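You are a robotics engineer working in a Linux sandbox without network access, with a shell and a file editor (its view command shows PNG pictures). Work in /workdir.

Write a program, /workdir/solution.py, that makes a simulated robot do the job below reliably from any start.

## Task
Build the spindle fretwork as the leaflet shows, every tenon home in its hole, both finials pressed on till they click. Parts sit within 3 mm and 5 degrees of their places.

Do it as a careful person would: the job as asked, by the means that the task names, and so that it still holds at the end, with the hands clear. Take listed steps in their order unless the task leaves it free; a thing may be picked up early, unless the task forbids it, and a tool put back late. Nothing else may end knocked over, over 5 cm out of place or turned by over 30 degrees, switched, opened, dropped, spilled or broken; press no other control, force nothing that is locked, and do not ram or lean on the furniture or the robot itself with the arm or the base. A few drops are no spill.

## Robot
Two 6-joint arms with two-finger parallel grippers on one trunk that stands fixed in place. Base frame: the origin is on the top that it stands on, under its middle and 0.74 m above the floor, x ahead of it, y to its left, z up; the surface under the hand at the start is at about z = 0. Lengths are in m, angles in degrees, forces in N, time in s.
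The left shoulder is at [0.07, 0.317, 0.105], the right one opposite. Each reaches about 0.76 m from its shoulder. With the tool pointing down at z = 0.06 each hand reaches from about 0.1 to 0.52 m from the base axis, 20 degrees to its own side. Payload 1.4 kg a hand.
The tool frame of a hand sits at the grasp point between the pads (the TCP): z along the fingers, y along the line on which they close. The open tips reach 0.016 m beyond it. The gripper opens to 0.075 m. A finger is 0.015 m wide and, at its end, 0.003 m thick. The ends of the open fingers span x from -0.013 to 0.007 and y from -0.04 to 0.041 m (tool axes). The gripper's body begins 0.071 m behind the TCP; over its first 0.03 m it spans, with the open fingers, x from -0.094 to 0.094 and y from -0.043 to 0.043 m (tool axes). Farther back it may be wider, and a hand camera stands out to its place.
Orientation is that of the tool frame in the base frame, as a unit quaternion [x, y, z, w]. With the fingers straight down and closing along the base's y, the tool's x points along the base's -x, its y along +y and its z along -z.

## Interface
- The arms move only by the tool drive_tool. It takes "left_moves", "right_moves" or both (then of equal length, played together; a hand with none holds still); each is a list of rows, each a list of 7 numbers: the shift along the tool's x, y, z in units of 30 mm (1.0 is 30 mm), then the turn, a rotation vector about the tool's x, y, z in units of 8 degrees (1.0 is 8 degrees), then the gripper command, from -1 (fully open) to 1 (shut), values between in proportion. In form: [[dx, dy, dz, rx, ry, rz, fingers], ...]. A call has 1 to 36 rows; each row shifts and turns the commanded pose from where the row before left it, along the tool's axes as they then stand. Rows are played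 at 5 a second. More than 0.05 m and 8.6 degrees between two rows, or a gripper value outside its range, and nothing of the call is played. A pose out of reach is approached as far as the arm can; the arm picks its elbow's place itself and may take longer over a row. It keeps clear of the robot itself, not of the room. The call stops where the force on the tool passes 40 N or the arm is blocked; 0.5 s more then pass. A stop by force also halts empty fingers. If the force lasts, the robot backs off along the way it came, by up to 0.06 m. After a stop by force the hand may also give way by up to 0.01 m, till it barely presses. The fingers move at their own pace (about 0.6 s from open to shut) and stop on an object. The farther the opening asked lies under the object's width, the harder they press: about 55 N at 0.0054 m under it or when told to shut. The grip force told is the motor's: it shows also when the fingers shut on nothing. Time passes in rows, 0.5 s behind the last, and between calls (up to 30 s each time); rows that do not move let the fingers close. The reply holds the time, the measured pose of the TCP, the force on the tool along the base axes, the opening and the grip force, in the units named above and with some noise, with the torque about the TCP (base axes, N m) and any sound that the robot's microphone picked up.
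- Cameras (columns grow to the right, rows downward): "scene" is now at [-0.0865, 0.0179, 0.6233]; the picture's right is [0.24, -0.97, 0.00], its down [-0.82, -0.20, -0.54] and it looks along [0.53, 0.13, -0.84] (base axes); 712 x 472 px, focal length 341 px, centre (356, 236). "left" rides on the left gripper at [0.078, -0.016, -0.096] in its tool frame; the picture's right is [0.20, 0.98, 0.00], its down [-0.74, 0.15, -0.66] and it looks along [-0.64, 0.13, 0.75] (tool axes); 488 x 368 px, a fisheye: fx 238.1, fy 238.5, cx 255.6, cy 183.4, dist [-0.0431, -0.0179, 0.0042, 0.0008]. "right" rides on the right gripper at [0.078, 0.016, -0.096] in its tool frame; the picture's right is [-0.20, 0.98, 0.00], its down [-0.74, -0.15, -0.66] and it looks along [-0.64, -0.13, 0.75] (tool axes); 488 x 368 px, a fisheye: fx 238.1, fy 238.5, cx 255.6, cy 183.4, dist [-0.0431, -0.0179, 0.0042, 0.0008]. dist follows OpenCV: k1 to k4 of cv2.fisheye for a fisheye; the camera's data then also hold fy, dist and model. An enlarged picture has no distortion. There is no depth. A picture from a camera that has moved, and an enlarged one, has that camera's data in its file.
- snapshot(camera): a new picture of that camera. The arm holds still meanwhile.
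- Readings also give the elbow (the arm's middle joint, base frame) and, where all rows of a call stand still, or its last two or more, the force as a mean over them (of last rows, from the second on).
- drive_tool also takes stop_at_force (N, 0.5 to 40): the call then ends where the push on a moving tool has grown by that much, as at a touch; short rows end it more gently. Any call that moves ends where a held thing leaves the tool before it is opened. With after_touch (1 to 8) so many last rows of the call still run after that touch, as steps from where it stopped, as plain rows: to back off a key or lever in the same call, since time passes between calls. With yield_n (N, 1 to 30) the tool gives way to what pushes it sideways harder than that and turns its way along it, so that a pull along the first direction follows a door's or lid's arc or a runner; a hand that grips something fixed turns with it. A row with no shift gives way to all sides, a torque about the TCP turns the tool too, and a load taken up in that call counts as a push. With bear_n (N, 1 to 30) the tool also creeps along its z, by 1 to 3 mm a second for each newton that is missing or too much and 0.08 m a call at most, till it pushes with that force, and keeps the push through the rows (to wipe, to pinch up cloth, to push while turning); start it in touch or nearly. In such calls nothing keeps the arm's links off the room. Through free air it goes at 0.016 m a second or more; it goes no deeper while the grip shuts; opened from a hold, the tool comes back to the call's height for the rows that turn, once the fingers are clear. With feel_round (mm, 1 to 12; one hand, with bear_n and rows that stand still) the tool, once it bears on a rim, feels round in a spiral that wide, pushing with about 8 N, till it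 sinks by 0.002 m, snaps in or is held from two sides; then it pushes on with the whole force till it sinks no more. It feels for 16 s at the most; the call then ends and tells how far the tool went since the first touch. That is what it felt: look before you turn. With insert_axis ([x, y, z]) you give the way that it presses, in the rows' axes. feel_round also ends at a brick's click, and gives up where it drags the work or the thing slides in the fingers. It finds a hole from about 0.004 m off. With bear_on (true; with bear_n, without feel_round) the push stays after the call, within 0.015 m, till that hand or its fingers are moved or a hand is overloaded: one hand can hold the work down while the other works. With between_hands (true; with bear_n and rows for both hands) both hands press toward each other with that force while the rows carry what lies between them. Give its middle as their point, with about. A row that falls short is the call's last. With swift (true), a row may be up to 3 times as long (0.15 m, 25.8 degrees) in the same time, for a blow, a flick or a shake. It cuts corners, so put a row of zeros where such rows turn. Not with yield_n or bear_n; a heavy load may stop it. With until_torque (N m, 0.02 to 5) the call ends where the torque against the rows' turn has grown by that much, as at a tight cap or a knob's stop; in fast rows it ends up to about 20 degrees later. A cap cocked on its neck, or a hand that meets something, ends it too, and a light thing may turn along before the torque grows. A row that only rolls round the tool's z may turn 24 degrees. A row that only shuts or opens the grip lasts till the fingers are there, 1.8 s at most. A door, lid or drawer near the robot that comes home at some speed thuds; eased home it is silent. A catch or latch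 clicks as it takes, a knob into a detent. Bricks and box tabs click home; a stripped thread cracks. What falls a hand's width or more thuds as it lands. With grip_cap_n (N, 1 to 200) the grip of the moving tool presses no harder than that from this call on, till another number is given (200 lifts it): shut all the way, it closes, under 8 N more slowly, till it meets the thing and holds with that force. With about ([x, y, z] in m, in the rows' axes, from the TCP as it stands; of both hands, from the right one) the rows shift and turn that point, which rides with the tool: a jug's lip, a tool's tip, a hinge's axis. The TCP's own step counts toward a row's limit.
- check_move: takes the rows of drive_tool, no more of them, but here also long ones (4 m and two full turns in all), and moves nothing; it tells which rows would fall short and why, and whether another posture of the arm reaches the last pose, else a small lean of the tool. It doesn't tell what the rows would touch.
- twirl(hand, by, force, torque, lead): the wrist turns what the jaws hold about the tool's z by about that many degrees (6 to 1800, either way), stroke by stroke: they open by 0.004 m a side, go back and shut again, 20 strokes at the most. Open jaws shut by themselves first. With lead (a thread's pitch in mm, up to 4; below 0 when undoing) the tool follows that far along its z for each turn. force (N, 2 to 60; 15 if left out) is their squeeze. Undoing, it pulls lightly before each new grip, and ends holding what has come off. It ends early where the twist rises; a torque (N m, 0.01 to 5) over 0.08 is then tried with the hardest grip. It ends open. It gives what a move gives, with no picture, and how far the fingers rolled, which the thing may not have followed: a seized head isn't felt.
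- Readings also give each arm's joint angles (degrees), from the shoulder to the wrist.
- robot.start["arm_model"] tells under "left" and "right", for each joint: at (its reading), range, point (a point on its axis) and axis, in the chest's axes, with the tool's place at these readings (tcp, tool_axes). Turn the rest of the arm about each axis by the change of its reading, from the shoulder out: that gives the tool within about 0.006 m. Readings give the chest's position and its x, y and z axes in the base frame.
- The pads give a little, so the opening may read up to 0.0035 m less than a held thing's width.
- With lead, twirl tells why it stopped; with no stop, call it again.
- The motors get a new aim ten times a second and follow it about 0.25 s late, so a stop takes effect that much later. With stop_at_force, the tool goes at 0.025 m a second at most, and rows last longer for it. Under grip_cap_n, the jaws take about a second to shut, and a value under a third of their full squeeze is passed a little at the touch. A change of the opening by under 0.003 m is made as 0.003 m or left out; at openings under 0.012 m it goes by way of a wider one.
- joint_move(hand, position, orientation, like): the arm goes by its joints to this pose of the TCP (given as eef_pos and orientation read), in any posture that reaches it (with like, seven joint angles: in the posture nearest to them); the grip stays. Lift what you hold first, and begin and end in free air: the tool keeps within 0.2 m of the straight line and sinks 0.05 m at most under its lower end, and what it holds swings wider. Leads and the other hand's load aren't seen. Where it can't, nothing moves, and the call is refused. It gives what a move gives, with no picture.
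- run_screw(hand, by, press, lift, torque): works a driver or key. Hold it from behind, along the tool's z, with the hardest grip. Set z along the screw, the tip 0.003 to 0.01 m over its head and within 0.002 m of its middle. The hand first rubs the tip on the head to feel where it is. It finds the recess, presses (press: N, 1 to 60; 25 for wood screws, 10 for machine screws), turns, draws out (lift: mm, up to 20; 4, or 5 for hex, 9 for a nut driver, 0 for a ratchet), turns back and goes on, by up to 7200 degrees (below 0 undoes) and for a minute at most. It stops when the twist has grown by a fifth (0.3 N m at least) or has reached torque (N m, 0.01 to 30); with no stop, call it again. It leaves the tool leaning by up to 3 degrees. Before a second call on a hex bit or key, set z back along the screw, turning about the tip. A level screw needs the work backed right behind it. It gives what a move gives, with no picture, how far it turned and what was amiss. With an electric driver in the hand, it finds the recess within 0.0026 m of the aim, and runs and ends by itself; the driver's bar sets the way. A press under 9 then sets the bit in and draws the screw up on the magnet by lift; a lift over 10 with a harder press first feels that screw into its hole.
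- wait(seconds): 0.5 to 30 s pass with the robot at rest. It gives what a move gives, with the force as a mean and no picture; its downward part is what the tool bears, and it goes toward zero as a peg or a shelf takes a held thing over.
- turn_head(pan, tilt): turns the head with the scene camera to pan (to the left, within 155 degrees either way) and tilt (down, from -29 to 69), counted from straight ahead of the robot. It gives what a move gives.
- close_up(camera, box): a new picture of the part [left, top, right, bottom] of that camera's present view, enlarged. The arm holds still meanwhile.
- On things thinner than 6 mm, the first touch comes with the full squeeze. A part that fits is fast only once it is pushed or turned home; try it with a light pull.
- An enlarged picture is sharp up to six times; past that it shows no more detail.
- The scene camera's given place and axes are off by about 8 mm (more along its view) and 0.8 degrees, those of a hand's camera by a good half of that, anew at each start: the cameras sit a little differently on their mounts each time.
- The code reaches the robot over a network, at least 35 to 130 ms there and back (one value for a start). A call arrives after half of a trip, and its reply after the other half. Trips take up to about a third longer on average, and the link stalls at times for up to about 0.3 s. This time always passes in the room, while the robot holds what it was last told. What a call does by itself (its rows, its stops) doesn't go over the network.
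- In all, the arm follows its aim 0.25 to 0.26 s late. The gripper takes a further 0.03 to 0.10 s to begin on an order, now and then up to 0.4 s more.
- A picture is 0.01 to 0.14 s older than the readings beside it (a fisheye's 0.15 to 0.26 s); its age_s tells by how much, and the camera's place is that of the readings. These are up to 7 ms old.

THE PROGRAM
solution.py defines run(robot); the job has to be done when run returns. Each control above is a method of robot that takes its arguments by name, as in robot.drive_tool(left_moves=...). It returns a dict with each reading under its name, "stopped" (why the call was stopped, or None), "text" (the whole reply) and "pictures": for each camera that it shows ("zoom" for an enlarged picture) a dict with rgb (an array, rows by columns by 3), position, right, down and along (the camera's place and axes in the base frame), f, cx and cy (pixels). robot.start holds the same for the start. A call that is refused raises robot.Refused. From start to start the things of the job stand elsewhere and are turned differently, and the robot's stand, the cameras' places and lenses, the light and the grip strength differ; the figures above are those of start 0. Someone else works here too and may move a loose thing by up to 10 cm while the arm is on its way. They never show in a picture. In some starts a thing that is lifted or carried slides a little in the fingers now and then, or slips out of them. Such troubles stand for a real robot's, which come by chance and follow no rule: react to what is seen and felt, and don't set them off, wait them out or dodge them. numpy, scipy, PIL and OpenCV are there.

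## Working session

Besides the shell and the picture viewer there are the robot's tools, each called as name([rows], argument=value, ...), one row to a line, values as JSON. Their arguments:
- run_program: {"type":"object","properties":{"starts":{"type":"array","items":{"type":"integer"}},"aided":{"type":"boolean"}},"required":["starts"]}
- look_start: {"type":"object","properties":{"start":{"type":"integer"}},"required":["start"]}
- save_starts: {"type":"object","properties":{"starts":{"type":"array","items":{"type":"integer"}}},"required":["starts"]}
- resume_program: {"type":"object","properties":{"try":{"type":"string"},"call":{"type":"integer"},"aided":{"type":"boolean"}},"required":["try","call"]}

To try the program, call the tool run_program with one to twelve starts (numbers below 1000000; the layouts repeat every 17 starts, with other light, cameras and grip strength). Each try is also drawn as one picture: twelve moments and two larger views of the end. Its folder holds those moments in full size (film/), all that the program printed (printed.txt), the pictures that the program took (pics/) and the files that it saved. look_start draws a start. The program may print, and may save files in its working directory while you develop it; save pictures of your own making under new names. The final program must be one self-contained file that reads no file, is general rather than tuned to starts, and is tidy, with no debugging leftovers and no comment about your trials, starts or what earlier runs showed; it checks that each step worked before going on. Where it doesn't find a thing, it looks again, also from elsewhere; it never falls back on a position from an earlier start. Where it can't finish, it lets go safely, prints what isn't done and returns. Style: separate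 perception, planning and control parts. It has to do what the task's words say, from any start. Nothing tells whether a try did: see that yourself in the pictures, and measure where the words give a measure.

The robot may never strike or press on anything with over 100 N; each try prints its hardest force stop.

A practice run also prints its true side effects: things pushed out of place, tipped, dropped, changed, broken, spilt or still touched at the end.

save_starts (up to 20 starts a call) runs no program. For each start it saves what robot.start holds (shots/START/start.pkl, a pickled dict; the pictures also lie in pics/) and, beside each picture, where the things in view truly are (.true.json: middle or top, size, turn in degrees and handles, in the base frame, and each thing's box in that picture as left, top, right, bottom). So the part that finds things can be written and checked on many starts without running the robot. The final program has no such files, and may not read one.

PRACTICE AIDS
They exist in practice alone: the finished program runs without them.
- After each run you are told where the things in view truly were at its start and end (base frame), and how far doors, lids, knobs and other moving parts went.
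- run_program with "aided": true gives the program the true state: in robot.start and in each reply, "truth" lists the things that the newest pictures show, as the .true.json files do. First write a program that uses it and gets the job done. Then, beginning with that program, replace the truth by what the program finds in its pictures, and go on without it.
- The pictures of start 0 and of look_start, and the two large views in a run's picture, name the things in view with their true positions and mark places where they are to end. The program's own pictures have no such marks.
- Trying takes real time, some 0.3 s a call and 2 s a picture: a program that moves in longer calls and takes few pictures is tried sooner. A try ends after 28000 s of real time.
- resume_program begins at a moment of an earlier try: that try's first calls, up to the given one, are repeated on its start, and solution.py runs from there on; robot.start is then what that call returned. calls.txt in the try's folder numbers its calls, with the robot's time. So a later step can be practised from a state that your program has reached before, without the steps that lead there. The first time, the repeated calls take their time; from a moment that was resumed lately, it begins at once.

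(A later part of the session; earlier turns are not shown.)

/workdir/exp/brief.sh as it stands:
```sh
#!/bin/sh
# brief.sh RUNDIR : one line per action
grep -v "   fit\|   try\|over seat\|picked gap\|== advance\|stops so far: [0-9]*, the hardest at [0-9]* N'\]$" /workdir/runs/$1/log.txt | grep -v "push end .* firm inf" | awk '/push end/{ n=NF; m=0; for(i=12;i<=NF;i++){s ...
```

```bash
cd /workdir && sh exp/brief.sh 032_start66 170 | awk 'NR>=1' | sed -n '1,400p' | grep -n "" | sed -n '25,140p' | cut -c1-190
```

```text
25:#180 pick left low dowel tilt16 w10 merit -1.7 at [225.6 -58.2  88. ]
26:#189 put left low dowel tilt16 w10 merit -0.9 at [225.7 -58.9 118.7] -> [274.7 100.1  24. ]
27:#215   push 0.0 -> 2.6 steps 13 max 20
28:#218   judge left low dowel True h [0.3] tip [ 0.1 -0.5] home True  TRUE [280.  93.  86.] tilt 0
29:#218 pick left low dowel tilt16 w10 merit -1.9 at [121.4 480.7  87.9]
30:#226 put left low dowel tilt16 w10 merit -0.9 at [123.1 481.4 122. ] -> [275.3 299.8  24. ]
31:#259   push 0.0 -> 2.2 steps 15 max 21
32:#262   judge left low dowel True h [-0.] tip [-0.2 -0.5] home True  TRUE [282. 292.  86.] tilt 0
33:#262 pick left high dowel tilt25 w10 merit -2.6 at [358.  -53.4  87.9]
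34:#271 put left high dowel tilt25 w10 merit -0.9 at [358.  -53.6 118.3] -> [275.2 199.8  24. ]
35:#296   push 0.0 -> 1.2 steps 7 max 8
36:#299   judge left high dowel True h [0.1] tip [-0.3 -1. ] home True  TRUE [281. 193.  86.] tilt 0
37:#299 pick left ball tilt20 w29 merit -2.2 at [132.3 112.5  13. ]
38:#310 put left ball tilt20 w29 merit -1.1 at [133.3 114.2  23.6] -> [275.  100.7  67.3]
39:#338   push 68.0 -> 64.6 steps 11 max 1
40:#341   judge left ball True h [-0.] tip  home True  TRUE [280.  93.  67.] tilt 0
41:#341 pick left ball tilt20 w29 merit -2.7 at [354.9 277.8  13. ]
42:#349 put left ball tilt20 w29 merit -0.9 at [355.3 277.8  24.8] -> [276.  200.3 109.1]
43:#350 !! ['heard: thud', 'stopped in row 16 (left hand): the held thing left the tool; the commanded pose is now the measured one']
44:#350 TROUBLE in travel_to the left arm was stopped: stopped in row 16 (left hand): the held thing left the tool; the commanded pose is now the measured one
45:#350 == get_ready
46:#359 search {}
47:#359 == review
48:#360   judge scene post True h [0.] tip [-0.2 -0.5] home True  TRUE [279.  42.  95.] tilt 0
49:#360   judge scene post True h [-0.1] tip [-0.  -1.1] home True  TRUE [283. 342.  95.] tilt 0
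50:#360   judge scene spindle True h [0.1] tip [ 0.5 -0.3] home True  TRUE [281. 143.  86.] tilt 0
51:#360   judge scene spindle True h [-0.1] tip [-0.3 -0.6] home True  TRUE [282. 242.  86.] tilt 0
52:#360   judge scene low dowel True h [0.2] tip [0.3 0.2] home True  TRUE [280.  93.  86.] tilt 0
53:#360   judge scene low dowel True h [-0.] tip [-0.1  0.6] home True  TRUE [282. 292.  86.] tilt 0
54:#360   judge scene high dowel True h [-0.1] tip [ 0.2 -0.2] home True  TRUE [281. 193.  86.] tilt 0
55:#360   judge scene ball True h [-0.1] tip  home True  TRUE [280.  93.  67.] tilt 0
56:#360   judge scene ball False h [0.] tip  home False  TRUE [280.  93.  67.] tilt 0
57:#360 open [('ball', 4), ('ball', 6), ('top rail', 4)]
58:#360 search {'ball': 2}
59:#374 RESULT bott 9, post 9, low  8, spin 9, high 8, spin 9, low  10, post 8, ball 8, ball 10, ball 8, top  11, fini 10, fini 7, rack 9
60:#374 pick left ball tilt12 w29 merit -2.7 at [132.2 165.6  12.9]
61:#384 put left ball tilt12 w29 merit -1.0 at [132.8 165.6  25.7] -> [277.  200.3 108.9]
62:#419   push 26.0 -> 22.7 steps 22 max 17
63:#422   judge left ball True h [20.4] tip  home False  TRUE [281. 192. 129.] tilt 1
64:#422 press left ball tilt11 w12 merit -0.1 at [277.1 199.8 129.6]
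65:#425   judge left ball True h [20.5] tip  home False  TRUE [281. 192. 129.] tilt 1
66:#450   push 0.0 -> 0.3 steps 20 max 25
67:#453   judge left ball True h [-0.1] tip  home True  TRUE [281. 192. 109.] tilt 1
68:#453 pick left ball tilt12 w29 merit -3.2 at [331.5 275.5  13. ]
69:#462 put left ball tilt12 w29 merit -1.1 at [331.4 276.1  24. ] -> [277.1 299.9  67. ]
70:#531 TROUBLE in put the ball does not go into its place
71:#531 == get_ready
72:#541 search {}
73:#541 == review
74:#543   judge scene post True h [0.] tip [-0.3 -0.5] home True  TRUE [279.  42.  95.] tilt 0
75:#543   judge scene post True h [-0.1] tip [-0.  -1.1] home True  TRUE [283. 342.  95.] tilt 0
76:#543   judge scene spindle True h [0.1] tip [ 0.4 -0.5] home True  TRUE [281. 143.  86.] tilt 0
77:#543   judge scene spindle True h [-0.2] tip [-0.2 -1. ] home True  TRUE [282. 242.  86.] tilt 0
78:#543   judge scene low dowel True h [1.9] tip [0.  1.1] home False  TRUE [280.  93.  86.] tilt 0
79:#543   judge scene low dowel True h [0.] tip [ 0.2 -1.1] home True  TRUE [283. 293.  86.] tilt 0
80:#543   judge scene high dowel True h [1.9] tip [-0.8  1.3] home False  TRUE [281. 192.  86.] tilt 0
81:#543   judge scene ball True h [-0.7] tip  home True  TRUE [280.  93.  67.] tilt 0
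82:#543   judge scene ball True h [-0.4] tip  home True  TRUE [281. 192. 109.] tilt 1
83:#543 open [('low dowel', 2), ('high dowel', 4), ('ball', 6)]
84:#543 search {}
85:#544 RESULT bott 9, post 9, low  8, spin 8, high 9, spin 9, low  9, post 8, ball 8, ball 8, ball 9, top  10, fini 10, fini 7, rack 9
86:#544 put left ball tilt12 w29 merit -1.3 at [168.  446.5 302.8] -> [331.5 275.5  13. ]
87:#554   push 0.0 -> 2.4 steps 6 max 11
88:#556 press left low dowel tilt11 w10 merit -0.2 at [276.  100.2  87.8]
89:#559   judge left low dowel True h [0.2] tip [ 0.3 -0.4] home True  TRUE [280.  93.  86.] tilt 0
90:#559 press left high dowel tilt11 w10 merit -0.3 at [276.5 199.6  87.7]
91:#561   judge left high dowel True h [0.1] tip [-0.2 -0.8] home True  TRUE [281. 192.  86.] tilt 0
92:#561 pick left ball tilt12 w29 merit -4.0 at [331.5 275.5  13. ]
93:#571 put left ball tilt12 w29 merit -1.2 at [331.8 275.3  25.7] -> [277.7 300.2  67.1]
94:#646 TROUBLE in put the ball does not go into its place
95:#646 == get_ready
96:#656 search {}
97:#656 == review
98:#657   judge scene post True h [0.] tip [-0.3 -0.6] home True  TRUE [279.  42.  95.] tilt 0
99:#657   judge scene post True h [-0.] tip [-0.2 -1.1] home True  TRUE [283. 342.  95.] tilt 0
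100:#657   judge scene spindle True h [0.1] tip [ 0.3 -0.5] home True  TRUE [281. 143.  86.] tilt 0
101:#657   judge scene spindle True h [-0.2] tip [-0.3 -1. ] home True  TRUE [282. 242.  86.] tilt 0
102:#657   judge scene low dowel True h [0.2] tip [ 0.2 -0.3] home True  TRUE [280.  93.  86.] tilt 0
103:#657   judge scene low dowel True h [-0.] tip [ 0.8 -2.6] home True  TRUE [283. 293.  86.] tilt 1
104:#657   judge scene high dowel True h [0.1] tip [-0.3 -0.1] home True  TRUE [281. 192.  86.] tilt 0
105:#657   judge scene ball True h [-0.1] tip  home True  TRUE [280.  93.  67.] tilt 0
106:#657   judge scene ball True h [0.1] tip  home True  TRUE [281. 192. 109.] tilt 1
107:#657 open [('ball', 6), ('top rail', 4), ('finial', 1)]
108:#657 search {}
109:#658 search {}
110:#658 RESULT bott 9, post 9, low  8, spin 8, high 9, spin 9, low  9, post 8, ball 8, ball 8, ball 8, top  10, fini 10, fini 7, rack 9
111:#658 put left ball tilt12 w29 merit -3.2 at [170.5 447.6 304. ] -> [278.1 300.4  67. ]
112:#728 TROUBLE in put the ball does not go into its place
113:#728 == get_ready
114:#738 search {}
115:#738 == review
116:#739   judge scene post True h [0.] tip [-0.3 -0.6] home True  TRUE [279.  42.  95.] tilt 0
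117:#739   judge scene post True h [-0.] tip [-0.1 -1.2] home True  TRUE [283. 342.  95.] tilt 0
118:#739   judge scene spindle True h [0.1] tip [ 0.3 -0.5] home True  TRUE [281. 143.  86.] tilt 0
119:#739   judge scene spindle True h [-0.2] tip [-0.3 -1. ] home True  TRUE [282. 242.  86.] tilt 0
120:#739   judge scene low dowel True h [0.2] tip [ 0.2 -0.3] home True  TRUE [280.  93.  86.] tilt 0
121:#739   judge scene low dowel True h [-0.] tip [ 1.  -1.4] home True  TRUE [283. 293.  86.] tilt 1
122:#739   judge scene high dowel True h [6.2] tip [-2.3  4.5] home False  TRUE [281. 192.  86.] tilt 0
123:#739   judge scene ball True h [-0.2] tip  home True  TRUE [280.  93.  67.] tilt 0
124:#739   judge scene ball True h [-1.9] tip  home True  TRUE [281. 192. 109.] tilt 1
125:#739 open [('high dowel', 4), ('ball', 6), ('top rail', 4)]
126:#739 search {}
127:#740 search {}
128:#740 RESULT bott 9, post 9, low  8, spin 8, high 11, spin 9, low  9, post 8, ball 8, ball 9, ball 10, top  10, fini 10, fini 7, rack 9
129:#740 put left ball tilt12 w29 merit -2.5 at [171.1 448.1 303.1] -> [331.7 275.5  13.1]
130:#750   push 0.0 -> 1.5 steps 6 max 6
131:#752 press left high dowel tilt11 w10 merit -0.7 at [275.2 198.9  92. ]
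132:#755   judge left high dowel True h [0.1] tip [-0.6 -0.7] home True  TRUE [281. 192.  86.] tilt 0
133:#755 pick left ball tilt12 w29 merit -3.8 at [331.7 275.5  13.1]
134:#764 put left ball tilt12 w29 merit -1.3 at [331.7 276.2  23. ] -> [277.9 300.4  67.1]
135:#835 TROUBLE in put the ball does not go into its place
136:#835 == get_ready
137:#845 search {}
138:#845 == review
139:#847   judge scene post True h [0.] tip [-0.3 -0.6] home True  TRUE [279.  42.  95.] tilt 0
140:#847   judge scene post True h [-0.1] tip [-0.  -1.3] home True  TRUE [283. 342.  95.] tilt 0
```

```bash
cd /workdir && cat src/c4_find.py src/c3_eyes.py
```

```text
# ======================================================================================
# Perception: finding things that are not known yet
# ======================================================================================

def bar_spots(wood, shape, count=3):
    """The likeliest poses of a bar in a map of the work area that holds 1 for wood, -1 for none and 0 for unseen."""
    wood = cv2.resize(wood.astype(np.float32), None, fx=0.5, fy=0.5, interpolation=cv2.INTER_AREA)
    reach = int((shape.reach + 30 * MM) / (2 * CELL))
    grid = np.stack(np.mgrid[-reach:reach + 1, -reach:reach + 1], -1) * 2 * CELL
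    yaws, scores = np.arange(0, 180, 3) * DEG, []
    for yaw in yaws:
        beyond = np.abs(grid @ rot_z(yaw)[:2, :2]) - shape.half[:2]
        ring = np.abs(beyond.max(-1) - 18 * MM) < 7 * MM
        zones = ((beyond.max(-1) < 0, 0.5), (ring & (beyond[..., 0] < 0), -0.35), (ring & (beyond[..., 1] < 0), -0.15))
        kernel = sum(weight * zone / zone.sum() for zone, weight in zones)
        scores.append(cv2.filter2D(wood, -1, kernel, borderType=cv2.BORDER_CONSTANT))
    best, spots = np.max(scores, axis=0), []
    while len(spots) < count and best.max() > 0.3:
        row, col = np.unravel_index(best.argmax(), best.shape)
        yaw = yaws[np.argmax([score[row, col] for score in scores])]
        spots.append(pose(rot_z(yaw), WORK_AREA[0, 0] + CELL * np.array([2 * row + 0.5, 2 * col + 0.5, 0])))
        cv2.circle(best, (int(col), int(row)), 6, 0, -1)
    return spots


def behind(camera, points, level):
    """Where the camera's lines of sight through some points meet a level."""
    eye = camera.pose()[:3, 3]
    return eye + (points - eye) * (eye[2] - level) / (eye[2] - points[..., 2:])


def is_timber(colours):
    red, green, blue = np.moveaxis(colours, -1, 0)
    return (is_wood(woodness(colours)) > 0.5) & (red - green > 0.3 * (red - blue)) & (green > 0.42 * red)


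def patches_in(marked, level):
    """The patches of marked cells of the work area that have the size of a part: (spot at that level, length, bearing)."""
    square, found = np.ones((3, 3)), []
    marked = cv2.morphologyEx(cv2.morphologyEx(marked.astype(np.uint8), cv2.MORPH_CLOSE, square), cv2.MORPH_OPEN, square)
    count, labels = cv2.connectedComponents(marked)
    for label in range(1, count):
        cells = WORK_AREA[labels == label] + level * UP
        if 150 * MM ** 2 < len(cells) * CELL ** 2 < 7000 * MM ** 2:
            axis = np.linalg.eigh(np.cov(cells.T))[1][:, 2]
            along = (cells - cells.mean(0)) @ axis
            length, spot = np.ptp(along), cells.mean(0) + axis * (along.min() + along.max()) / 2
            ends = (-1, 1) if 55 * MM < length <= 85 * MM else (0,)
            found += [(spot + end * axis * (length / 2 - 18 * MM), length, np.arctan2(axis[1], axis[0]))
                      for end in ends if length < 220 * MM]
    return found


def resting(kind, spot, lean, yaw, shift, turn):
    """A guess at a part that lies on a spot of the table or of a bar, with its axis leaning: (kind, place, covariance)."""
    shape, R = SHAPES[kind], rot_z(yaw) @ rot_y(lean)
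    depth = (shape.profile[:, 0] * np.sin(lean) - shape.profile[:, 1] * np.cos(lean)).max()
    T = pose(R, spot - R @ shape.middle * [1, 1, 0] + depth * UP)
    tipping = 14 if kind == "ball" and lean else 2.5 if kind in RODS else 0.5
    tipped = respread(spread(2 if kind in RODS else 0.2, (tipping, tipping, 0)), pose(p=-shape.middle))
    return kind, T, on_table(shape, T, shift, turn) + tipped


def guesses_at(spot, length, bearing):
    """What a patch of wood of that length may be, in rounds from the usual to the rare."""
    if length > 85 * MM:
        return [[resting(kind, spot, 90 * DEG, bearing + flip, 10, 4) for kind in RODS for flip in (0, np.pi)]]
    yaws = np.arange(0, 360, 30) * DEG
    return [[resting("ball", spot, 0, 0, 6, 0)] + [resting("finial", spot, 90 * DEG, yaw, 6, 12) for yaw in yaws],
            [resting("finial", spot, 0, 0, 6, 0)]
            + [resting("ball", spot, lean * DEG, yaw, 6, 0) for lean in (30, 60, 88) for yaw in yaws[::1 + (lean == 30)]]]


class Finder:
    """Makes out the parts of the kit among whatever else is on the table."""

    def __init__(self, eyes):
        self.eyes, self.world, self.leads = eyes, eyes.world, []

    def wood_map(self, view, camera, height):
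        """For each cell of the work area at that height: 1 for wood not yet accounted for, -1 for none, 0 for unseen."""
        points = WORK_AREA + height * UP
        colours, shown = self.eyes.sample(view, camera, points)
        shown = unscreened(camera, points, shown, self.world.arm_screens(camera))
        return 2.0 * unscreened(camera, behind(camera, points, 0), shown & is_timber(colours), self.world.screens(camera)) - shown

    def dark_map(self, view, camera, bar, height):
        """Which cells at that height over a bar show wood that is darker and, unlike a shadow, less yellow than its own."""
        points = WORK_AREA + (bar.shape.size[2] + height) * UP
        colours, shown = self.eyes.sample(view, camera, points)
        ground = behind(camera, points, bar.shape.size[2])
        shown &= (np.abs(carry(inverse(bar.pose()), ground)) < bar.shape.half - MM)[..., :2].all(-1)
        shown = unscreened(camera, ground, shown & is_timber(colours), self.world.screens(camera, bar))
        green, yellow = colours[..., 1], (colours[..., 1] + 3) / (colours[..., 2] + 3)
        return shown & (green < 0.8 * np.median(green[shown])) & (yellow < 0.9 * np.median(yellow[shown])) if shown.any() else shown

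    def chart_clutter(self, view, camera):
        """Marks what an overview shows around the kit that is much darker or more colourful than the table."""
        colours, shown = self.eyes.sample(view, camera, WORK_AREA)
        shown = unscreened(camera, WORK_AREA, shown, self.world.screens(camera))
        light = colours.mean(-1)
        odd = (light < 0.4 * np.median(light[shown])) | (np.ptp(colours, axis=-1) > 0.35 * light + 8)
        odd = cv2.morphologyEx(np.uint8(odd & shown), cv2.MORPH_OPEN, np.ones((4, 4))) > 0
        sides, feet = ConvexHull(self.world.ground).equations, [arm_foot(side) * [1, 1, 0] for side in SIDES]
        around = (WORK_AREA[..., :2] @ sides[:, :2].T + sides[:, 2]).max(-1) > 12 * MM
        around &= np.min([FOOT.distance(WORK_AREA - foot) for foot in feet], axis=0) > 35 * MM
        around &= np.linalg.norm(WORK_AREA, axis=-1) > 0.1
        self.world.clutter = Clutter(np.where(shown, odd, self.world.clutter.marked) & around)

    def adopt(self, camera, parent, guess, fit):
        kind, place, cov = guess
        thing = self.world.add(kind, parent, place, cov)
        self.eyes.accept(camera, thing, fit)
        if parent is TABLE:
            self.world.ground += list(thing.outline()[:, :2])
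        return thing

    def find_bar(self, view, camera, kind):
        """Seeks a rail or a rack in an overview and makes sure of it in a closer picture."""
        shape, choices = SHAPES[kind], []
        for T in bar_spots(self.wood_map(view, camera, shape.half[2]), shape):
            guess = (kind, T, on_table(shape, T, 11, 4) + spread(0.05, 0.02))
            choices.append((self.fit_bar(view, camera, guess).merit, guess))
        for _, guess in sorted(choices, key=lambda choice: -choice[0])[:2]:
            closer = self.eyes.shoot(camera, carry(guess[1], shape.corners), 25 * MM)
            fit = closer and self.fit_bar(closer, camera, guess)
            if fit and fit.good and fit.quality > 0.72 and fit.open_share > 0.15:
                return self.adopt(camera, TABLE, guess, fit)
        return None

    def fit_bar(self, view, camera, guess):
        kind, T, _ = guess
        screens = self.world.screens(camera)
        if kind == "rack":
            screens += [(SHAPES["post"], inverse(camera.pose()) @ T @ pose(p=hole)) for hole in SHAPES[kind].holes]
        return self.eyes.try_out(view, camera, TABLE, [guess], screens)[0]

    def patches(self, view, camera):
        """Patches of wood in an overview that have the size of a part: (spot on the table or on a bar, length, bearing)."""
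        found = patches_in(self.wood_map(view, camera, 12 * MM) > 0, 0)
        for bar in self.world.all_on(TABLE):
            if isinstance(bar.shape, Bar):
                found += patches_in(self.dark_map(view, camera, bar, 12 * MM), bar.shape.size[2])
        return found

    def find_loose(self, view, camera, kinds):
        """Takes a closer picture of each patch of wood in an overview and adopts those that are parts of these kinds.

        A patch that fits well but is too far away to be sure of is kept as a lead."""
        for spot, length, bearing in self.patches(view, camera):
            rounds = guesses_at(spot, length, bearing)
            if not any(guess[0] in kinds for guess in rounds[0]):
                continue
            closer = self.eyes.shoot(camera, [spot + 12 * MM * UP], max(length / 2, 25 * MM) + 25 * MM)
            choices = []
            for rarity, guesses in enumerate(rounds if closer else ()):
                fits = self.eyes.try_out(closer, camera, TABLE, guesses, self.world.screens(camera))
                choices += [(fit.merit - 0.05 * rarity, fit, guess) for fit, guess in zip(fits, guesses)
                            if fit.good and fit.open_share > 0.5]
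                if any(choice[0] > 0.8 for choice in choices):
                    break
            if choices:
                _, fit, guess = max(choices, key=lambda choice: choice[0])
                merit = fit.merit + (0.1 if spot[2] > 0 else 0)  # wood stands out less on wood
                if merit > 0.72 and fit.edges >= 55:
                    self.adopt(camera, TABLE, guess, fit)
                elif merit > 0.65:
                    self.leads.append(spot)

    def rod_scores(self, view, camera, rod):
        """How well each kind of rod fits where this one stands, in a list that is empty if too little is in sight."""
        guesses = [(kind, rod.place.value, spread(0.4, 0.5)) for kind in RODS]
        fits = self.eyes.try_out(view, camera, rod.parent, guesses, self.world.screens(camera, rod))
        return [[fit.merit for fit in fits]] if all(fit.in_sight and fit.open_share > 0.45 for fit in fits) else []


def rod_kind(scores):
    """The kind of rod that the scores of some views speak for; None for an empty hole."""
    mean = np.mean(scores, axis=0) if scores else np.zeros(len(RODS))
    return RODS[mean.argmax()] if mean.max() > 0.5 else None


def is_clear(scores):
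    if not scores:
        return False
    second, best = np.sort(np.mean(scores, axis=0))[-2:]
    return best < 0.35 or best > 0.65 and best - second > 0.08 or len(scores) >= 3


# ======================================================================================
# Perception: looking at known things
# ======================================================================================

IN_HOLE = spread((0.2, 0.2, 0.1), (0.2, 0.2, 0.01))
LEANING = respread(spread(0.1, (1.2, 1.2, 0)), pose(p=10 * MM * UP))


def on_table(shape, T, shift, turn):
    """The covariance of a shape at pose T that may have been slid (mm) and turned (degrees) on the table."""
    return respread(spread((shift, shift, 0), (0, 0, turn)), pose(T[:3, :3], -T[:3, :3] @ shape.middle))


def slid(thing, shift, turn):
    return on_table(thing.shape, thing.pose(), shift, turn)


def in_fingers(thing, shift, turn):
    """The covariance of a held thing that may have slid (mm) and swivelled (degrees) between the pads."""
    return respread(spread((shift, 0.05 * shift, shift), (0.1 * turn, turn, 0.1 * turn)), thing.place.value)


def unscreened(camera, points, chosen, screens):
    """Those of the chosen points (table frame) that no screen hides from the camera."""
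    points, chosen = carry(inverse(camera.pose()), points), chosen.copy()
    for screen, T in screens:
        local = carry(inverse(T), points[chosen])
        chosen[chosen] = ~screen.hides(inverse(T)[:3, 3], local, 4 * MM) & (screen.distance(local) > 4 * MM)
    return chosen


def verdict(sightings):
    """True if any view showed a thing, else False if one should have, else None."""
    return True if True in sightings else False if False in sightings else None


def upright_guesses(seat):
    """Where a part may be on the straight way into its seat: (kind, place on the seat's base, covariance)."""
    play = spread((0.3, 0.3, 3), (1.2, 1.2, 0.15))
    return [(seat.kind, shifted(seat.place, height * UP), play) for height in np.arange(0, seat.stroke + 3 * MM, 6 * MM)]


def askew_guesses(seat):
    """Where it may be otherwise: a ball cocked on the dowel's tip, or a rod leaning in the mouth of its hole."""
    if seat.kind == "ball":
        play = respread(spread((0.3, 0.3, 2), (9, 9, 0.15)), pose(p=9 * MM * UP))
        return [(seat.kind, shifted(seat.place, (seat.stroke - 10 * MM) * UP), play)]
    leans = itertools.product(((7, 4), (14, 9)), range(0, 360, 45)) if seat.kind in RODS else ()
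    return [(seat.kind, seat.place @ pose(rot_exp(lean * DEG * heading(yaw * DEG))) @ pose(p=rise * MM * UP),
             spread((0.7, 0.7, 3), (3.5, 3.5, 0.15))) for (lean, rise), yaw in leans]


class Eyes:
    """Takes enlarged pictures and corrects the belief by them."""

    def __init__(self, robot, world):
        self.robot, self.world, self.belief = robot, world, world.belief

    def shoot(self, camera, points, pad=8 * MM):
        """An enlarged picture of those of the points (table frame) that the camera covers, or None."""
        points = carry(inverse(camera.pose()), np.reshape(points, (-1, 3)))
        points = points[camera.covers(points)]
        if not len(points):
            return None
        pixels, pad = camera.pixels(points), pad * camera.lens["f"] / np.linalg.norm(points, axis=1, keepdims=True)
        return self.shoot_box(camera, (pixels - pad).min(0), (pixels + pad).max(0))

    def shoot_box(self, camera, low, high):
        middle, half = (low + high) / 2, np.maximum((high - low) / 2, camera.size / 16)
        box = np.r_[np.maximum(middle - half, 0), np.minimum(middle + half, camera.size)]
        picture = self.robot.close_up(camera=camera.name, box=[float(edge) for edge in box])["pictures"]["zoom"]
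        if camera.balance is None:
            camera.balance = self.white_balance(View(picture, np.ones(3)), camera)
        return View(picture, camera.balance)

    def overview(self, camera):
        """A picture of as much of the work area as the camera has before it."""
        if camera.parent is TABLE:
            return self.shoot(camera, WORK_AREA[::10, ::10])
        return self.shoot_box(camera, camera.size * (0.22, 0), camera.size * (0.82, 0.66))

    @staticmethod
    def sample(view, camera, points):
        """The colours at a grid of points in the table's frame, and which of them lie within the view."""
        points = carry(inverse(camera.pose()), points)
        pixels = view.project(points)
        return view.read(view.rgb, pixels), view.holds(pixels) & (points[..., 2] > 0.05)

    def white_balance(self, view, camera):
        """The gains that make the table grey: it is what most of the lighter part of the work area shows."""
        colours, shown = self.sample(view, camera, WORK_AREA[::3, ::3])
        shown = unscreened(camera, WORK_AREA[::3, ::3], shown, self.world.screens(camera))
        colours = colours[shown & (colours.max(-1) < 250)]
        if len(colours) < 50:
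            return np.ones(3)
        lightness = colours.mean(1, keepdims=True) + 1
        return 1 / np.median((colours / lightness)[lightness[:, 0] >= np.percentile(lightness, 40)], axis=0)

    def fit(self, view, camera, thing, leeway=None):
        expected, cov = self.belief.predict(camera, thing)
        cov = cov + spread(0.3, 0.15) + (0 if leeway is None else leeway)
        return align(view, thing.shape, expected, cov, self.world.screens(camera, thing))

    def try_out(self, view, camera, parent, guesses, screens):
        """The fit of each guess (kind, place on the parent, covariance), none of which is taken into the belief."""
        base, base_cov = self.belief.predict(camera, parent)
        return [align(view, SHAPES[kind], base @ place, respread(base_cov, place) + cov + spread(0.3, 0.15), screens)
                for kind, place, cov in guesses]

    def accept(self, camera, thing, fit):
        """Takes a fit into the belief, allowing for what the shapes and the edges cannot tell exactly."""
        sight = thing.shape.middle - inverse(fit.anchor)[:3, 3]
        floor = spread(0.08, 0.03 if isinstance(thing.shape, Bar) else 0.08 * 0.1 / thing.shape.reach)
        floor[:3, :3] += np.outer(sight, sight) * (0.0002 / thing.shape.reach ** 0.7) ** 2
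        soften = np.linalg.inv(np.eye(6) + fit.information @ floor)
        self.belief.fuse(camera, thing, fit.anchor, soften @ fit.information, soften @ fit.pull)

    def observe(self, view, camera, thing, leeways=()):
        """Seeks the thing where it should be, then with each leeway. True or False: seen or not. None: out of sight."""
        fits = []
        for leeway, wider in itertools.zip_longest((None, *leeways), leeways):
            fit = self.fit(view, camera, thing, leeway)
            if not fit.in_sight:
                return None
            if fit.good:
                rival = fit if wider is None or fit.quality > 0.8 else self.fit(view, camera, thing, wider)
                if rival.good and rival.quality > fit.quality + 0.1:
                    fit, leeway = rival, wider
                if leeway is not None:
                    self.belief.loosen(thing.place, leeway)
                self.accept(camera, thing, fit)
                return True
            fits.append(fit)
        if fits[0].fair and leeways and fits[0].quality > max(fit.quality for fit in fits) - 0.05:
            self.accept(camera, thing, fits[0])
            return True
        return False

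    def observe_fingers(self, view, camera):
        """Finds how a hand's camera sits on its mount from the outline of the fully open fingers."""
        expected, cov = self.belief.predict(camera, camera.fingers)
        fit = align(view, camera.fingers.shape, expected, cov + spread(0.2, 0.1))
        if fit.good and fit.quality > 0.7:
            self.accept(camera, camera.fingers, fit)

    def observe_setting(self, view, camera, base, part):
        """Takes the bearings from the bar that a base stands on and from what it carries near a part.

        Tells if any of that is seen; for a ball, only its dowel counts."""
        if base is TABLE:
            return True
        bar = base
        while bar.parent is not TABLE:
            bar = bar.parent
        riders = [rider for rider in self.world.riders(bar) if rider is not part]
        riders.sort(key=lambda rider: rider.shape.distance(carry(inverse(rider.pose()), [part.middle()]))[0])
        sightings = {rider: self.observe(view, camera, rider) for rider in riders[:None if isinstance(part.shape, Bar) else 3]}
        for thing in [bar] + [rider for rider, seen in sightings.items() if seen is False]:
            leeways = [slid(bar, 3, 2)] if thing is bar else [LEANING] if thing.kind in RODS else []
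            sightings[thing] = self.observe(view, camera, thing, leeways)
        return sightings.get(base) if part.kind == "ball" else verdict(sightings.values())

    def gauge(self, view, camera, part, seat):
        """Finds how a part stands on its seat. True or False: seen or plainly not there. None: cannot tell."""
        screens, rounds = self.world.screens(camera, part), []
        for guesses, least in ((upright_guesses(seat), 0.62), (askew_guesses(seat), 0.7)):
            rounds.append(self.try_out(view, camera, seat.base, guesses, screens))
            for fit, (_, place, play) in sorted(zip(rounds[-1], guesses), key=lambda pair: -pair[0].merit * pair[0].in_sight)[:1]:
                if fit.good and fit.quality > least:
                    self.belief.set_down(part, seat.base, place, play)
                    self.accept(camera, part, fit)
                    return True
        return False if all(fit.in_sight and fit.open_share > 0.4 and fit.quality < 0.4 for fit in rounds[0]) else None
```

```bash
cd /workdir && cat src/f2_handling.py src/g_job.py
```

```text
# ======================================================================================
# Control: handling the parts
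# ======================================================================================

ENTRY = 4 * MM
NUDGES = np.array([(0, 0), (0, 0), (2, 0), (-2, 0), (0, 2), (0, -2)]) * MM


class Handling:
    """Takes parts up, seats them and presses them home, watching them all the way."""

    def __init__(self, survey):
        self.survey, self.world, self.eyes, self.scene = survey, survey.world, survey.eyes, survey.scene
        self.belief, self.grip, self.origin = survey.world.belief, None, None

    def sight_loose(self, hand, part):
        """Checks on a part that is about to be taken."""
        view = self.eyes.shoot(hand.camera, part.outline(), 15 * MM)
        if view is not None:
            self.eyes.observe_setting(view, hand.camera, part.parent, part)
            leeways = [slid(part, 2, 3), slid(part, 7, 10)] if part.parent is TABLE else [LEANING, spread(1, 2)]
            if self.eyes.observe(view, hand.camera, part, leeways):
                return
        self.survey.doubt(part)
        raise Trouble("the %s is not where it was" % part.kind)

    def sight_held(self, hand, part, base=TABLE):
        """Finds how a part sits in the fingers and where the base under it is.

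        The scene camera helps out where the hand's own fails, and with the top rail and the finials, of which that sees little."""
        self.belief.loosen(part.place, in_fingers(part, 0.3, 0.3))
        leeways, held, setting = [in_fingers(part, 3, 3), in_fingers(part, 10, 8), in_fingers(part, 16, 22)], [], []
        for camera in (hand.camera, self.scene):
            below = base is not TABLE and (base.kind in RODS or camera is self.scene)
            view = self.eyes.shoot(camera, np.r_[part.outline(), base.outline(90 * MM)] if below else part.outline(), 15 * MM)
            if view is not None:
                held.append(self.eyes.observe(view, camera, part, () if verdict(held) else leeways))
                setting.append(self.eyes.observe_setting(view, camera, base, part))
            if verdict(held) and verdict(setting) and (base is TABLE or part.kind not in ("top rail", "finial")):
                return
        if verdict(setting) is False:
            raise Trouble("what the %s goes onto is not where it was" % part.kind)
        if verdict(held) is False or not verdict(held) and base is TABLE:
            raise Trouble("the %s is not in the fingers as it should be" % part.kind)

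    def pick(self, hand, plan):
        part, base, self.grip = plan.part, plan.part.parent, plan.grip
        hand.set_fingers(plan.grip.opening)
        hand.travel(backed_off(part.pose() @ plan.tool))
        self.sight_loose(hand, part)
        if not best_station(Obstacles(self.world, hand.arm, plan.grip.opening - MM), [approach(part.pose() @ plan.tool)], 0):
            raise Trouble("the way to the %s is not free" % part.kind)
        hand.glide(backed_off(part.pose() @ plan.tool, 18 * MM))
        self.sight_loose(hand, part)
        hand.settle(part.pose() @ plan.tool, 1 * MM, step=5 * MM)
        hand.set_fingers(0)
        if not -4.5 * MM < hand.arm.gap - plan.grip.width < 1.5 * MM:
            raise Trouble("the fingers missed the %s" % part.kind)
        held, self.origin = inverse(plan.tool), Seat(part.kind, base, part.place.value, 12 if base is TABLE else 19)
        level = max(part.outline()[:, 2].min(), 0) if base is TABLE else base.shape.size[2]
        self.belief.set_down(part, hand.arm, held, respread(spread((1.5, 0.4, 1.5), (0.7, 2, 0.7)), held))
        self.lift_clear(hand, part, level)
        self.shake_up(base)

    def lift_clear(self, hand, part, level):
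        """Raises a held part till it is seen to hang above that level."""
        for _ in range(3):
            hand.withdraw(max(level + 12 * MM - part.outline()[:, 2].min(), 8 * MM) * UP)
            self.sight_held(hand, part)
            if part.outline()[:, 2].min() > level + 4 * MM:
                return
        raise Trouble("the %s does not come clear" % part.kind)

    def line_up(self, hand, part, seat, like):
        """Brings the leading points of a held part right above where they go in."""
        for attempt in range(6):
            self.sight_held(hand, part, seat.base)
            aim, points = seat.tool_for(part, seat.stroke + 4 * MM, like), carry(part.place.value, part.ends())
            miss = np.linalg.norm(hand.miss(aim, points) * [1, 1, 0.2], axis=1).max()
            doubt = np.sqrt(np.trace(self.belief.predict(seat, part)[1][:2, :2]))
            if attempt and max(miss, doubt - 0.5 * MM) < (0.6 + 0.35 * attempt) * MM:
                return
            hand.settle(aim, 0.6 * MM, points)
        raise Trouble("the %s cannot be lined up with its place" % part.kind)

    def bearing_points(self, part):
        """The points of the tool that are to go straight down."""
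        return carry(part.place.value, part.ends()) if part.kind == "top rail" else [self.grip.contact]

    def enter(self, hand, part, seat, like):
        """Feels a held part a little way into its seat; gives the tool's pose that would have it home."""
        across = unit(like[:3, 1] * [1, 1, 0])
        for attempt, nudge in enumerate(NUDGES @ [np.cross(across, UP), across]):
            self.line_up(hand, part, seat, like)
            seated, depth = shifted(seat.tool_for(part, seat.stroke, like), nudge - seat.stroke * UP), seat.stroke - ENTRY
            if hand.push(seated, self.bearing_points(part), depth, np.inf, 11 if attempt else 7, 14) < depth + 0.5 * MM:
                return seated
            hand.glide(seat.tool_for(part, seat.stroke + HOVER, like))
        raise Trouble("the %s does not go into its place" % part.kind)

    def lower_rail(self, hand, rail, seat, seated, *limits):
        """Pushes the held top rail as Hand.push does, then looks how high it stands, for it swivels if one end is held up."""
        hand.push(seated, self.bearing_points(rail), *limits)
        self.belief.loosen(rail.place, in_fingers(rail, 1.5, 1.5))
        for rod in self.world.all_on(seat.base):
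            self.belief.loosen(rod.place, 0.3 * LEANING)
        self.sight_held(hand, rail, seat.base)
        return seat.height_of(rail)

    def thread(self, hand, rail, seat, like):
        """Works the top rail, which is on the posts, lightly over the tips of the rods between them and then down."""
        for nudge in 0.7 * NUDGES @ seat.pose()[:3, :2].T:
            tips = seat_over_tips(self.world, seat)
            if np.linalg.norm(relative(seat, tips)[:3, 3]) > 2.8 * MM:
                break
            self.line_up(hand, rail, tips, like)
            if (self.lower_rail(hand, rail, seat, shifted(tips.tool_for(rail, 0, like), nudge), 6 * MM, np.inf, 7, 9) < 10.5 * MM
                    and self.lower_rail(hand, rail, seat, seat.tool_for(rail, 0, like), 0, 4, 14, 16) < 9 * MM):
                return
            hand.glide(tips.tool_for(rail, tips.stroke + HOVER, like))
        raise Trouble("the top rail does not go over the rods")

    def put(self, hand, seat, plan):
        """Carries the held part to well above its seat, lowers it in and lets go."""
        part, like = plan.part, seat.pose() @ plan.tool
        hovers = [seat.tool_for(part, seat.stroke + HOVER + more * MM, like) for more in (24, 16, 8, 0)]
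        hand.travel(next((hover for hover in hovers if hand.reaches(hover, 2 * DEG)), hovers[-1]))
        if seat.base is TABLE:
            return self.lay_down(hand, part, seat, like)
        seated, snaps = self.enter(hand, part, seat, like), hand.snaps
        if part.kind == "top rail":
            self.thread(hand, part, seat, like)
        try:
            if part.kind != "top rail":  # a tight ball would swivel and jam if it were jogged at the dowel's tip
                hand.push(seated, self.bearing_points(part), seat.slack, 4, 22,
                          gentle_to=seat.stroke - 20 * MM if part.kind == "ball" else np.inf)
        finally:
            part.clicked = hand.snaps > snaps
            self.let_go(hand, part, seat)
        self.inspect(hand.camera, part, seat)

    def lay_down(self, hand, part, seat, like):
        """Lowers the held part onto the table by feel, so that it need not be seen."""
        self.glance_at_held(hand, part)
        hand.glide(seat.tool_for(part, seat.stroke + 4 * MM, like))
        hand.push(seat.tool_for(part, 0, like), self.bearing_points(part), seat.slack, 4, 6)
        self.let_go(hand, part, seat)
        self.belief.set_down(part, TABLE, seat.place, on_table(part.shape, seat.place, 4, 5) + spread(0.5, 1.5))

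    def glance_at_held(self, hand, part):
        with contextlib.suppress(Trouble):
            self.sight_held(hand, part)

    def let_go(self, hand, part, seat):
        """Leaves a part at its seat; if the fingers have slid far aside, they have most likely left it at the entry."""
        hand.set_fingers(self.grip.opening)
        self.belief.hand_over(part, seat.base)
        self.belief.loosen(part.place, spread(0.5, 0.5))
        if occupant(self.world, seat) is not part:
            self.belief.set_down(part, seat.base, shifted(seat.place, (seat.stroke - 2 * ENTRY) * UP), spread(2, 4))
        self.shake_up(seat.base)
        hand.back_off()

    def shake_up(self, base):
        """Allows for what the touch of a hand may have done to the base and to what it stands on."""
        while base is not TABLE:
            self.belief.loosen(base.place, slid(base, 1, 0.4) if base.parent is TABLE else 0.1 * LEANING)
            base = base.parent

    def inspect(self, camera, part, seat):
        """Looks how a part stands on its seat, with the scene camera too if need be; tells as Eyes.gauge does."""
        way = np.concatenate([carry(shifted(seat.pose(), height * UP) @ inverse(part.pose()), part.outline())
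                              for height in (0, seat.stroke)])
        sightings = []
        for camera in (self.scene, camera) if part.kind == "top rail" else (camera, self.scene):
            view = not verdict(sightings) and self.eyes.shoot(camera, way, 20 * MM)
            if view:
                self.eyes.observe_setting(view, camera, seat.base, part)
                sightings.append(self.judge(view, camera, part, seat))
        return verdict(sightings)

    def judge(self, view, camera, part, seat):
        """Tells if a part is seen on its seat and notes if it is home; each press that it has had speaks for that."""
        seen, allowed = self.eyes.gauge(view, camera, part, seat), (1.7 + 0.6 * part.presses) * MM
        if seen is not None:
            low = seen and seat.height_of(part) < allowed
            if low and part.kind in RODS:
                self.belief.bring_down(seat, part)
            upright = np.linalg.norm(seat.lean_of(part)) < allowed + 1.3 * MM
            part.home = low and upright and (part.kind != "finial" or part.clicked or part.presses >= 3)
        return seen

    def press(self, hand, seat, plan):
        """Bears on a part that is not home yet, upright: with the finger tips on a ball, else with the part in the grip."""
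        part, grip, planned = plan.part, plan.grip, seat.tool_at(plan)
        hand.set_fingers(grip.opening)
        hand.travel(backed_off(planned, STEP_BACK))
        if self.inspect(hand.camera, part, seat) is False:
            self.world.forget(part)
            raise Trouble("the %s is not in its place" % part.kind)
        if part.home or stride(planned, seat.tool_at(plan)) > 6 * MM:
            return
        hand.glide(backed_off(seat.tool_at(plan), STEP_BACK))
        hand.settle(shifted(seat.tool_at(plan), (0 if grip.pinch else 3 * MM) * UP), step=5 * MM)
        hand.set_fingers(0 if grip.pinch else grip.width)
        snaps, most = hand.snaps, min(29 + 3 * part.presses, 36 if part.kind == "finial" else 32)
        try:
            firm = most if part.kind == "finial" else 5 + 5 * part.presses
            hand.push(seat.pose() @ plan.tool, [grip.contact], 0, firm, most)
        finally:
            part.clicked, part.presses = part.clicked or hand.snaps > snaps, part.presses + 1
            hand.set_fingers(grip.opening)
            self.shake_up(seat.base)
            hand.back_off(STEP_BACK)
        self.inspect(hand.camera, part, seat)

    def get_clear(self, hand):
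        """After a mishap: forgets a part that was lost, finds how one that is still held sits now and takes the hand away."""
        if hand.held() is not None and hand.arm.gap < 4 * MM:
            self.world.forget(hand.held())
        part = hand.held()
        if part is None and hand.fingers == 1:
            hand.set_fingers(self.grip.opening)
        for _ in range(1 if part is None else 4):
            if part is not None:
                self.glance_at_held(hand, part)
            if Obstacles(self.world, hand.arm, hand.arm.gap).clearance(hand.arm.joints)[0, 0] > 6 * MM:
                return
            hand.withdraw(-25 * MM * hand.arm.pose()[:3, 2] if part is None else 18 * MM * UP)


# ======================================================================================
# The job
# ======================================================================================

MOST_SETBACKS = 12
AWKWARD = -9
MISHAPS = (Trouble, ValueError, cv2.error)  # the last two come of a fit that runs away


class Job:
    """Works through the leaflet, always on the first part that is not home."""

    def __init__(self, robot):
        self.survey = Survey(robot)
        self.world, self.handling = self.survey.world, Handling(self.survey)
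        self.stuck_at, self.stuck_twice, self.planned_round = None, False, None

    def choose(self, plans_for):
        """The best of the plans that each arm can make, with a leaning to the arm at work; that arm is made ready."""
        def liking(plan):
            return plan.merit + plan.arm.learnt + (plan.arm is self.survey.hand.arm)

        arms = sorted(self.world.arms.values(), key=lambda arm: arm is not self.survey.hand.arm)
        plan = plans_for(arms[0])
        if plan is None or plan.merit < -3:
            plan = max(filter(None, (plan, plans_for(arms[1]))), key=liking, default=None)
        if plan is None:
            return None
        known = plan.arm.learnt
        self.survey.use(plan.arm.side)
        return plan if known else self.choose(plans_for)

    def move_aside(self, part, seat, later):
        """Moves a part to a spot from which it is well brought to its seat in the later world; tells if there is one."""
        first, rest = plan_relay(self.world, later, part, seat) or (None, None)
        if first is not None:
            hand = self.survey.use(first.arm.side)
            self.handling.pick(hand, plan_transfer(self.world, hand.arm, part, part.pose(), rest, [first.grip]) or first)
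            part.moved_aside = True
            self.put_down(hand, [rest])
        return first is not None

    def look_ahead(self):
        """Moves the balls and finials that the growing fretwork would put out of reach."""
        self.planned_round = self.world.all_of("bottom rail")[0].pose()
        for step in (("ball", 4), ("finial", 1)):
            for part in self.world.free_parts(step[0]):
                later = foreseen(self.world, step)
                ease = ease_of_taking(later, part)
                if ease < -7 and not part.moved_aside and ease_of_taking(self.world, part) > ease - 0.5:
                    self.move_aside(part, seat_for(later, *step), later)

    def fetch(self, seat):
        """Takes up a part for the seat; if no arm can well bring one there in one go, first moves one to a better spot."""
        parts, grips = self.world.free_parts(seat.kind), grips_for(seat.kind)
        if not parts:
            raise Trouble("no %s is to be found" % seat.kind)
        plan = self.choose(lambda arm: best_plan(plan_transfer(self.world, arm, part, part.pose(), seat, grips) for part in parts))
        for part in parts:
            if (plan is None or plan.merit < AWKWARD and not part.moved_aside) and self.move_aside(part, seat, self.world):
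                return
        if plan is None:
            raise Trouble("no arm can bring a %s to its place" % seat.kind)
        self.handling.pick(self.survey.hand, plan)

    def put_down(self, hand, seats):
        """Puts the held part on the first of the seats that the arm can reach, else back where it came from, else aside."""
        def all_seats():
            yield from seats
            if self.handling.origin.base in (TABLE, *self.world.things):
                yield self.handling.origin
            for slack in (0, 6):
                yield from sorted(rests_for(self.world, part, slack),
                                  key=lambda rest: (rest.base is TABLE, np.linalg.norm(rest.pose()[:3, 3] - part.middle())))

        part = hand.held()
        for seat in all_seats():
            for room in (2 * DEG, 0) if seat in seats else (2 * DEG,):
                plan = plan_leaving(self.world, hand.arm, part, seat, self.handling.grip, inverse(part.place.value), room)
                if plan is not None:
                    return self.handling.put(hand, seat, plan)
        raise Trouble("there is no place to put the %s" % part.kind)

    def finish(self, part, seat):
        """Presses a part that is on its seat but not home; a rod that leans far over is taken out to be seated anew."""
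        if part.presses >= 6:
            raise Trouble("the %s does not go home" % part.kind)
        if seat.is_askew(part) and not self.world.riders(part):
            plan = self.choose(lambda arm: plan_transfer(self.world, arm, part, part.pose(), seat, grips_for(part.kind)))
            if plan is not None:
                return self.handling.pick(self.survey.hand, plan)
        plan = self.choose(lambda arm: plan_pressing(self.world, arm, part, seat))
        if plan is None:
            raise Trouble("no arm can press the %s home" % part.kind)
        self.handling.press(self.survey.hand, seat, plan)

    def advance(self, kind, hole):
        """Does the next thing for one step."""
        seat, hand = seat_for(self.world, kind, hole), self.survey.hand
        part = occupant(self.world, seat)
        if hand.held() is not None:
            self.put_down(hand, [seat] if hand.held().kind == kind and part is None else [])
        elif part is not None:
            self.finish(part, seat)
        elif self.planned_round is None or stride(self.planned_round, self.world.all_of("bottom rail")[0].pose()) > 6 * MM:
            self.look_ahead()
        elif kind != "top rail" or self.review()[:1] == [(kind, hole)]:
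            self.fetch(seat)

    def review(self):
        """Checks that what has been built is still home and if the next part has dropped into its seat; gives the open steps."""
        self.survey.park()
        world, eyes, scene = self.world, self.survey.eyes, self.survey.scene
        rail, unseen = world.all_of("bottom rail")[0], []
        view = eyes.shoot(scene, np.r_[rail.outline(), rail.outline() + 0.19 * UP], 15 * MM)
        if view and eyes.observe(view, scene, rail, [slid(rail, 3, 2)]):
            for step in STEPS[-3:] if occupant(world, seat_for(world, *STEPS[-3])) else STEPS:
                seat = seat_for(world, *step)
                part = occupant(world, seat)
                if part is None:
                    self.try_seat(view, seat)
                    break
                if self.handling.judge(view, scene, part, seat) is False or seat.is_askew(part):
                    unseen.append((part, seat))
        for part, seat in unseen:
            camera = self.survey.view_from_hand(self.survey.sides_by_ease(part.middle())[0], part.middle(), 0, 55, 0.25)
            if not (camera and self.handling.inspect(camera, part, seat)):
                world.forget(part)
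        return open_steps(world)

    def try_seat(self, view, seat):
        """Looks whether a part that has gone missing is in this seat."""
        if seat is not None and len(self.world.all_of(seat.kind)) < KIT[seat.kind]:
            part = self.world.add(seat.kind, seat.base, seat.place, IN_HOLE)
            if not self.handling.judge(view, self.survey.scene, part, seat):
                self.world.forget(part)

    def get_ready(self):
        """At the start and after each setback: frees the hands and finds out how things stand."""
        for hand in self.survey.hands.values():
            hand.rise()
        if self.survey.hand is not None:
            self.handling.get_clear(self.survey.hand)
        self.survey.find_frame()
        self.review()
        self.survey.find_kit()
        if self.stuck_twice and self.stuck_at and self.stuck_at[0][0] != "top rail":
            self.reconsider(self.stuck_at[0][0])
        self.planned_round = None

    def reconsider(self, kind):
        """Looks closely at the loose parts of a kind; what seems to stand in the way of one may be flat, or the floor."""
        for part in self.world.free_parts(kind):
            if part.parent is TABLE:
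                self.survey.look_closer(part)
        self.survey.search(KIT)
        for part in self.world.free_parts(kind):
            if ease_of_taking(self.world, part) == -np.inf:
                self.world.clutter = self.world.clutter.without(part.middle())

    def build(self):
        for _ in range(8 * len(STEPS)):
            steps = open_steps(self.world) or self.review()
            if not steps:
                return
            if steps != self.stuck_at:
                self.world.failures.clear()
            self.advance(*steps[0])
        raise Trouble("the parts do not stay home")

    def note_setback(self):
        """From the second setback on the same step, the plans keep away from what has failed."""
        steps, hand = open_steps(self.world), self.survey.hand
        self.stuck_twice, self.stuck_at = steps == self.stuck_at, steps
        if self.stuck_twice and hand is not None:
            hand.shun_errand()

    def wind_up(self):
        """Puts aside whatever is still held and takes the arms away."""
        hand = self.survey.hand
        if hand is not None:
            self.handling.get_clear(hand)
            if hand.held() is not None:
                self.put_down(hand, [])
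        self.survey.park()

    def do(self):
        for _ in range(MOST_SETBACKS):
            try:
                self.get_ready()
                self.build()
                print("The fretwork is built.")
                return
            except MISHAPS as trouble:
                print("Setback: %s." % trouble)
                self.note_setback()
        try:
            self.wind_up()
        except MISHAPS as trouble:
            print("While winding up: %s." % trouble)
        print("Not done: " + ", ".join("the %s at hole %d" % step for step in open_steps(self.world)))


def run(robot):
    Job(robot).do()
```

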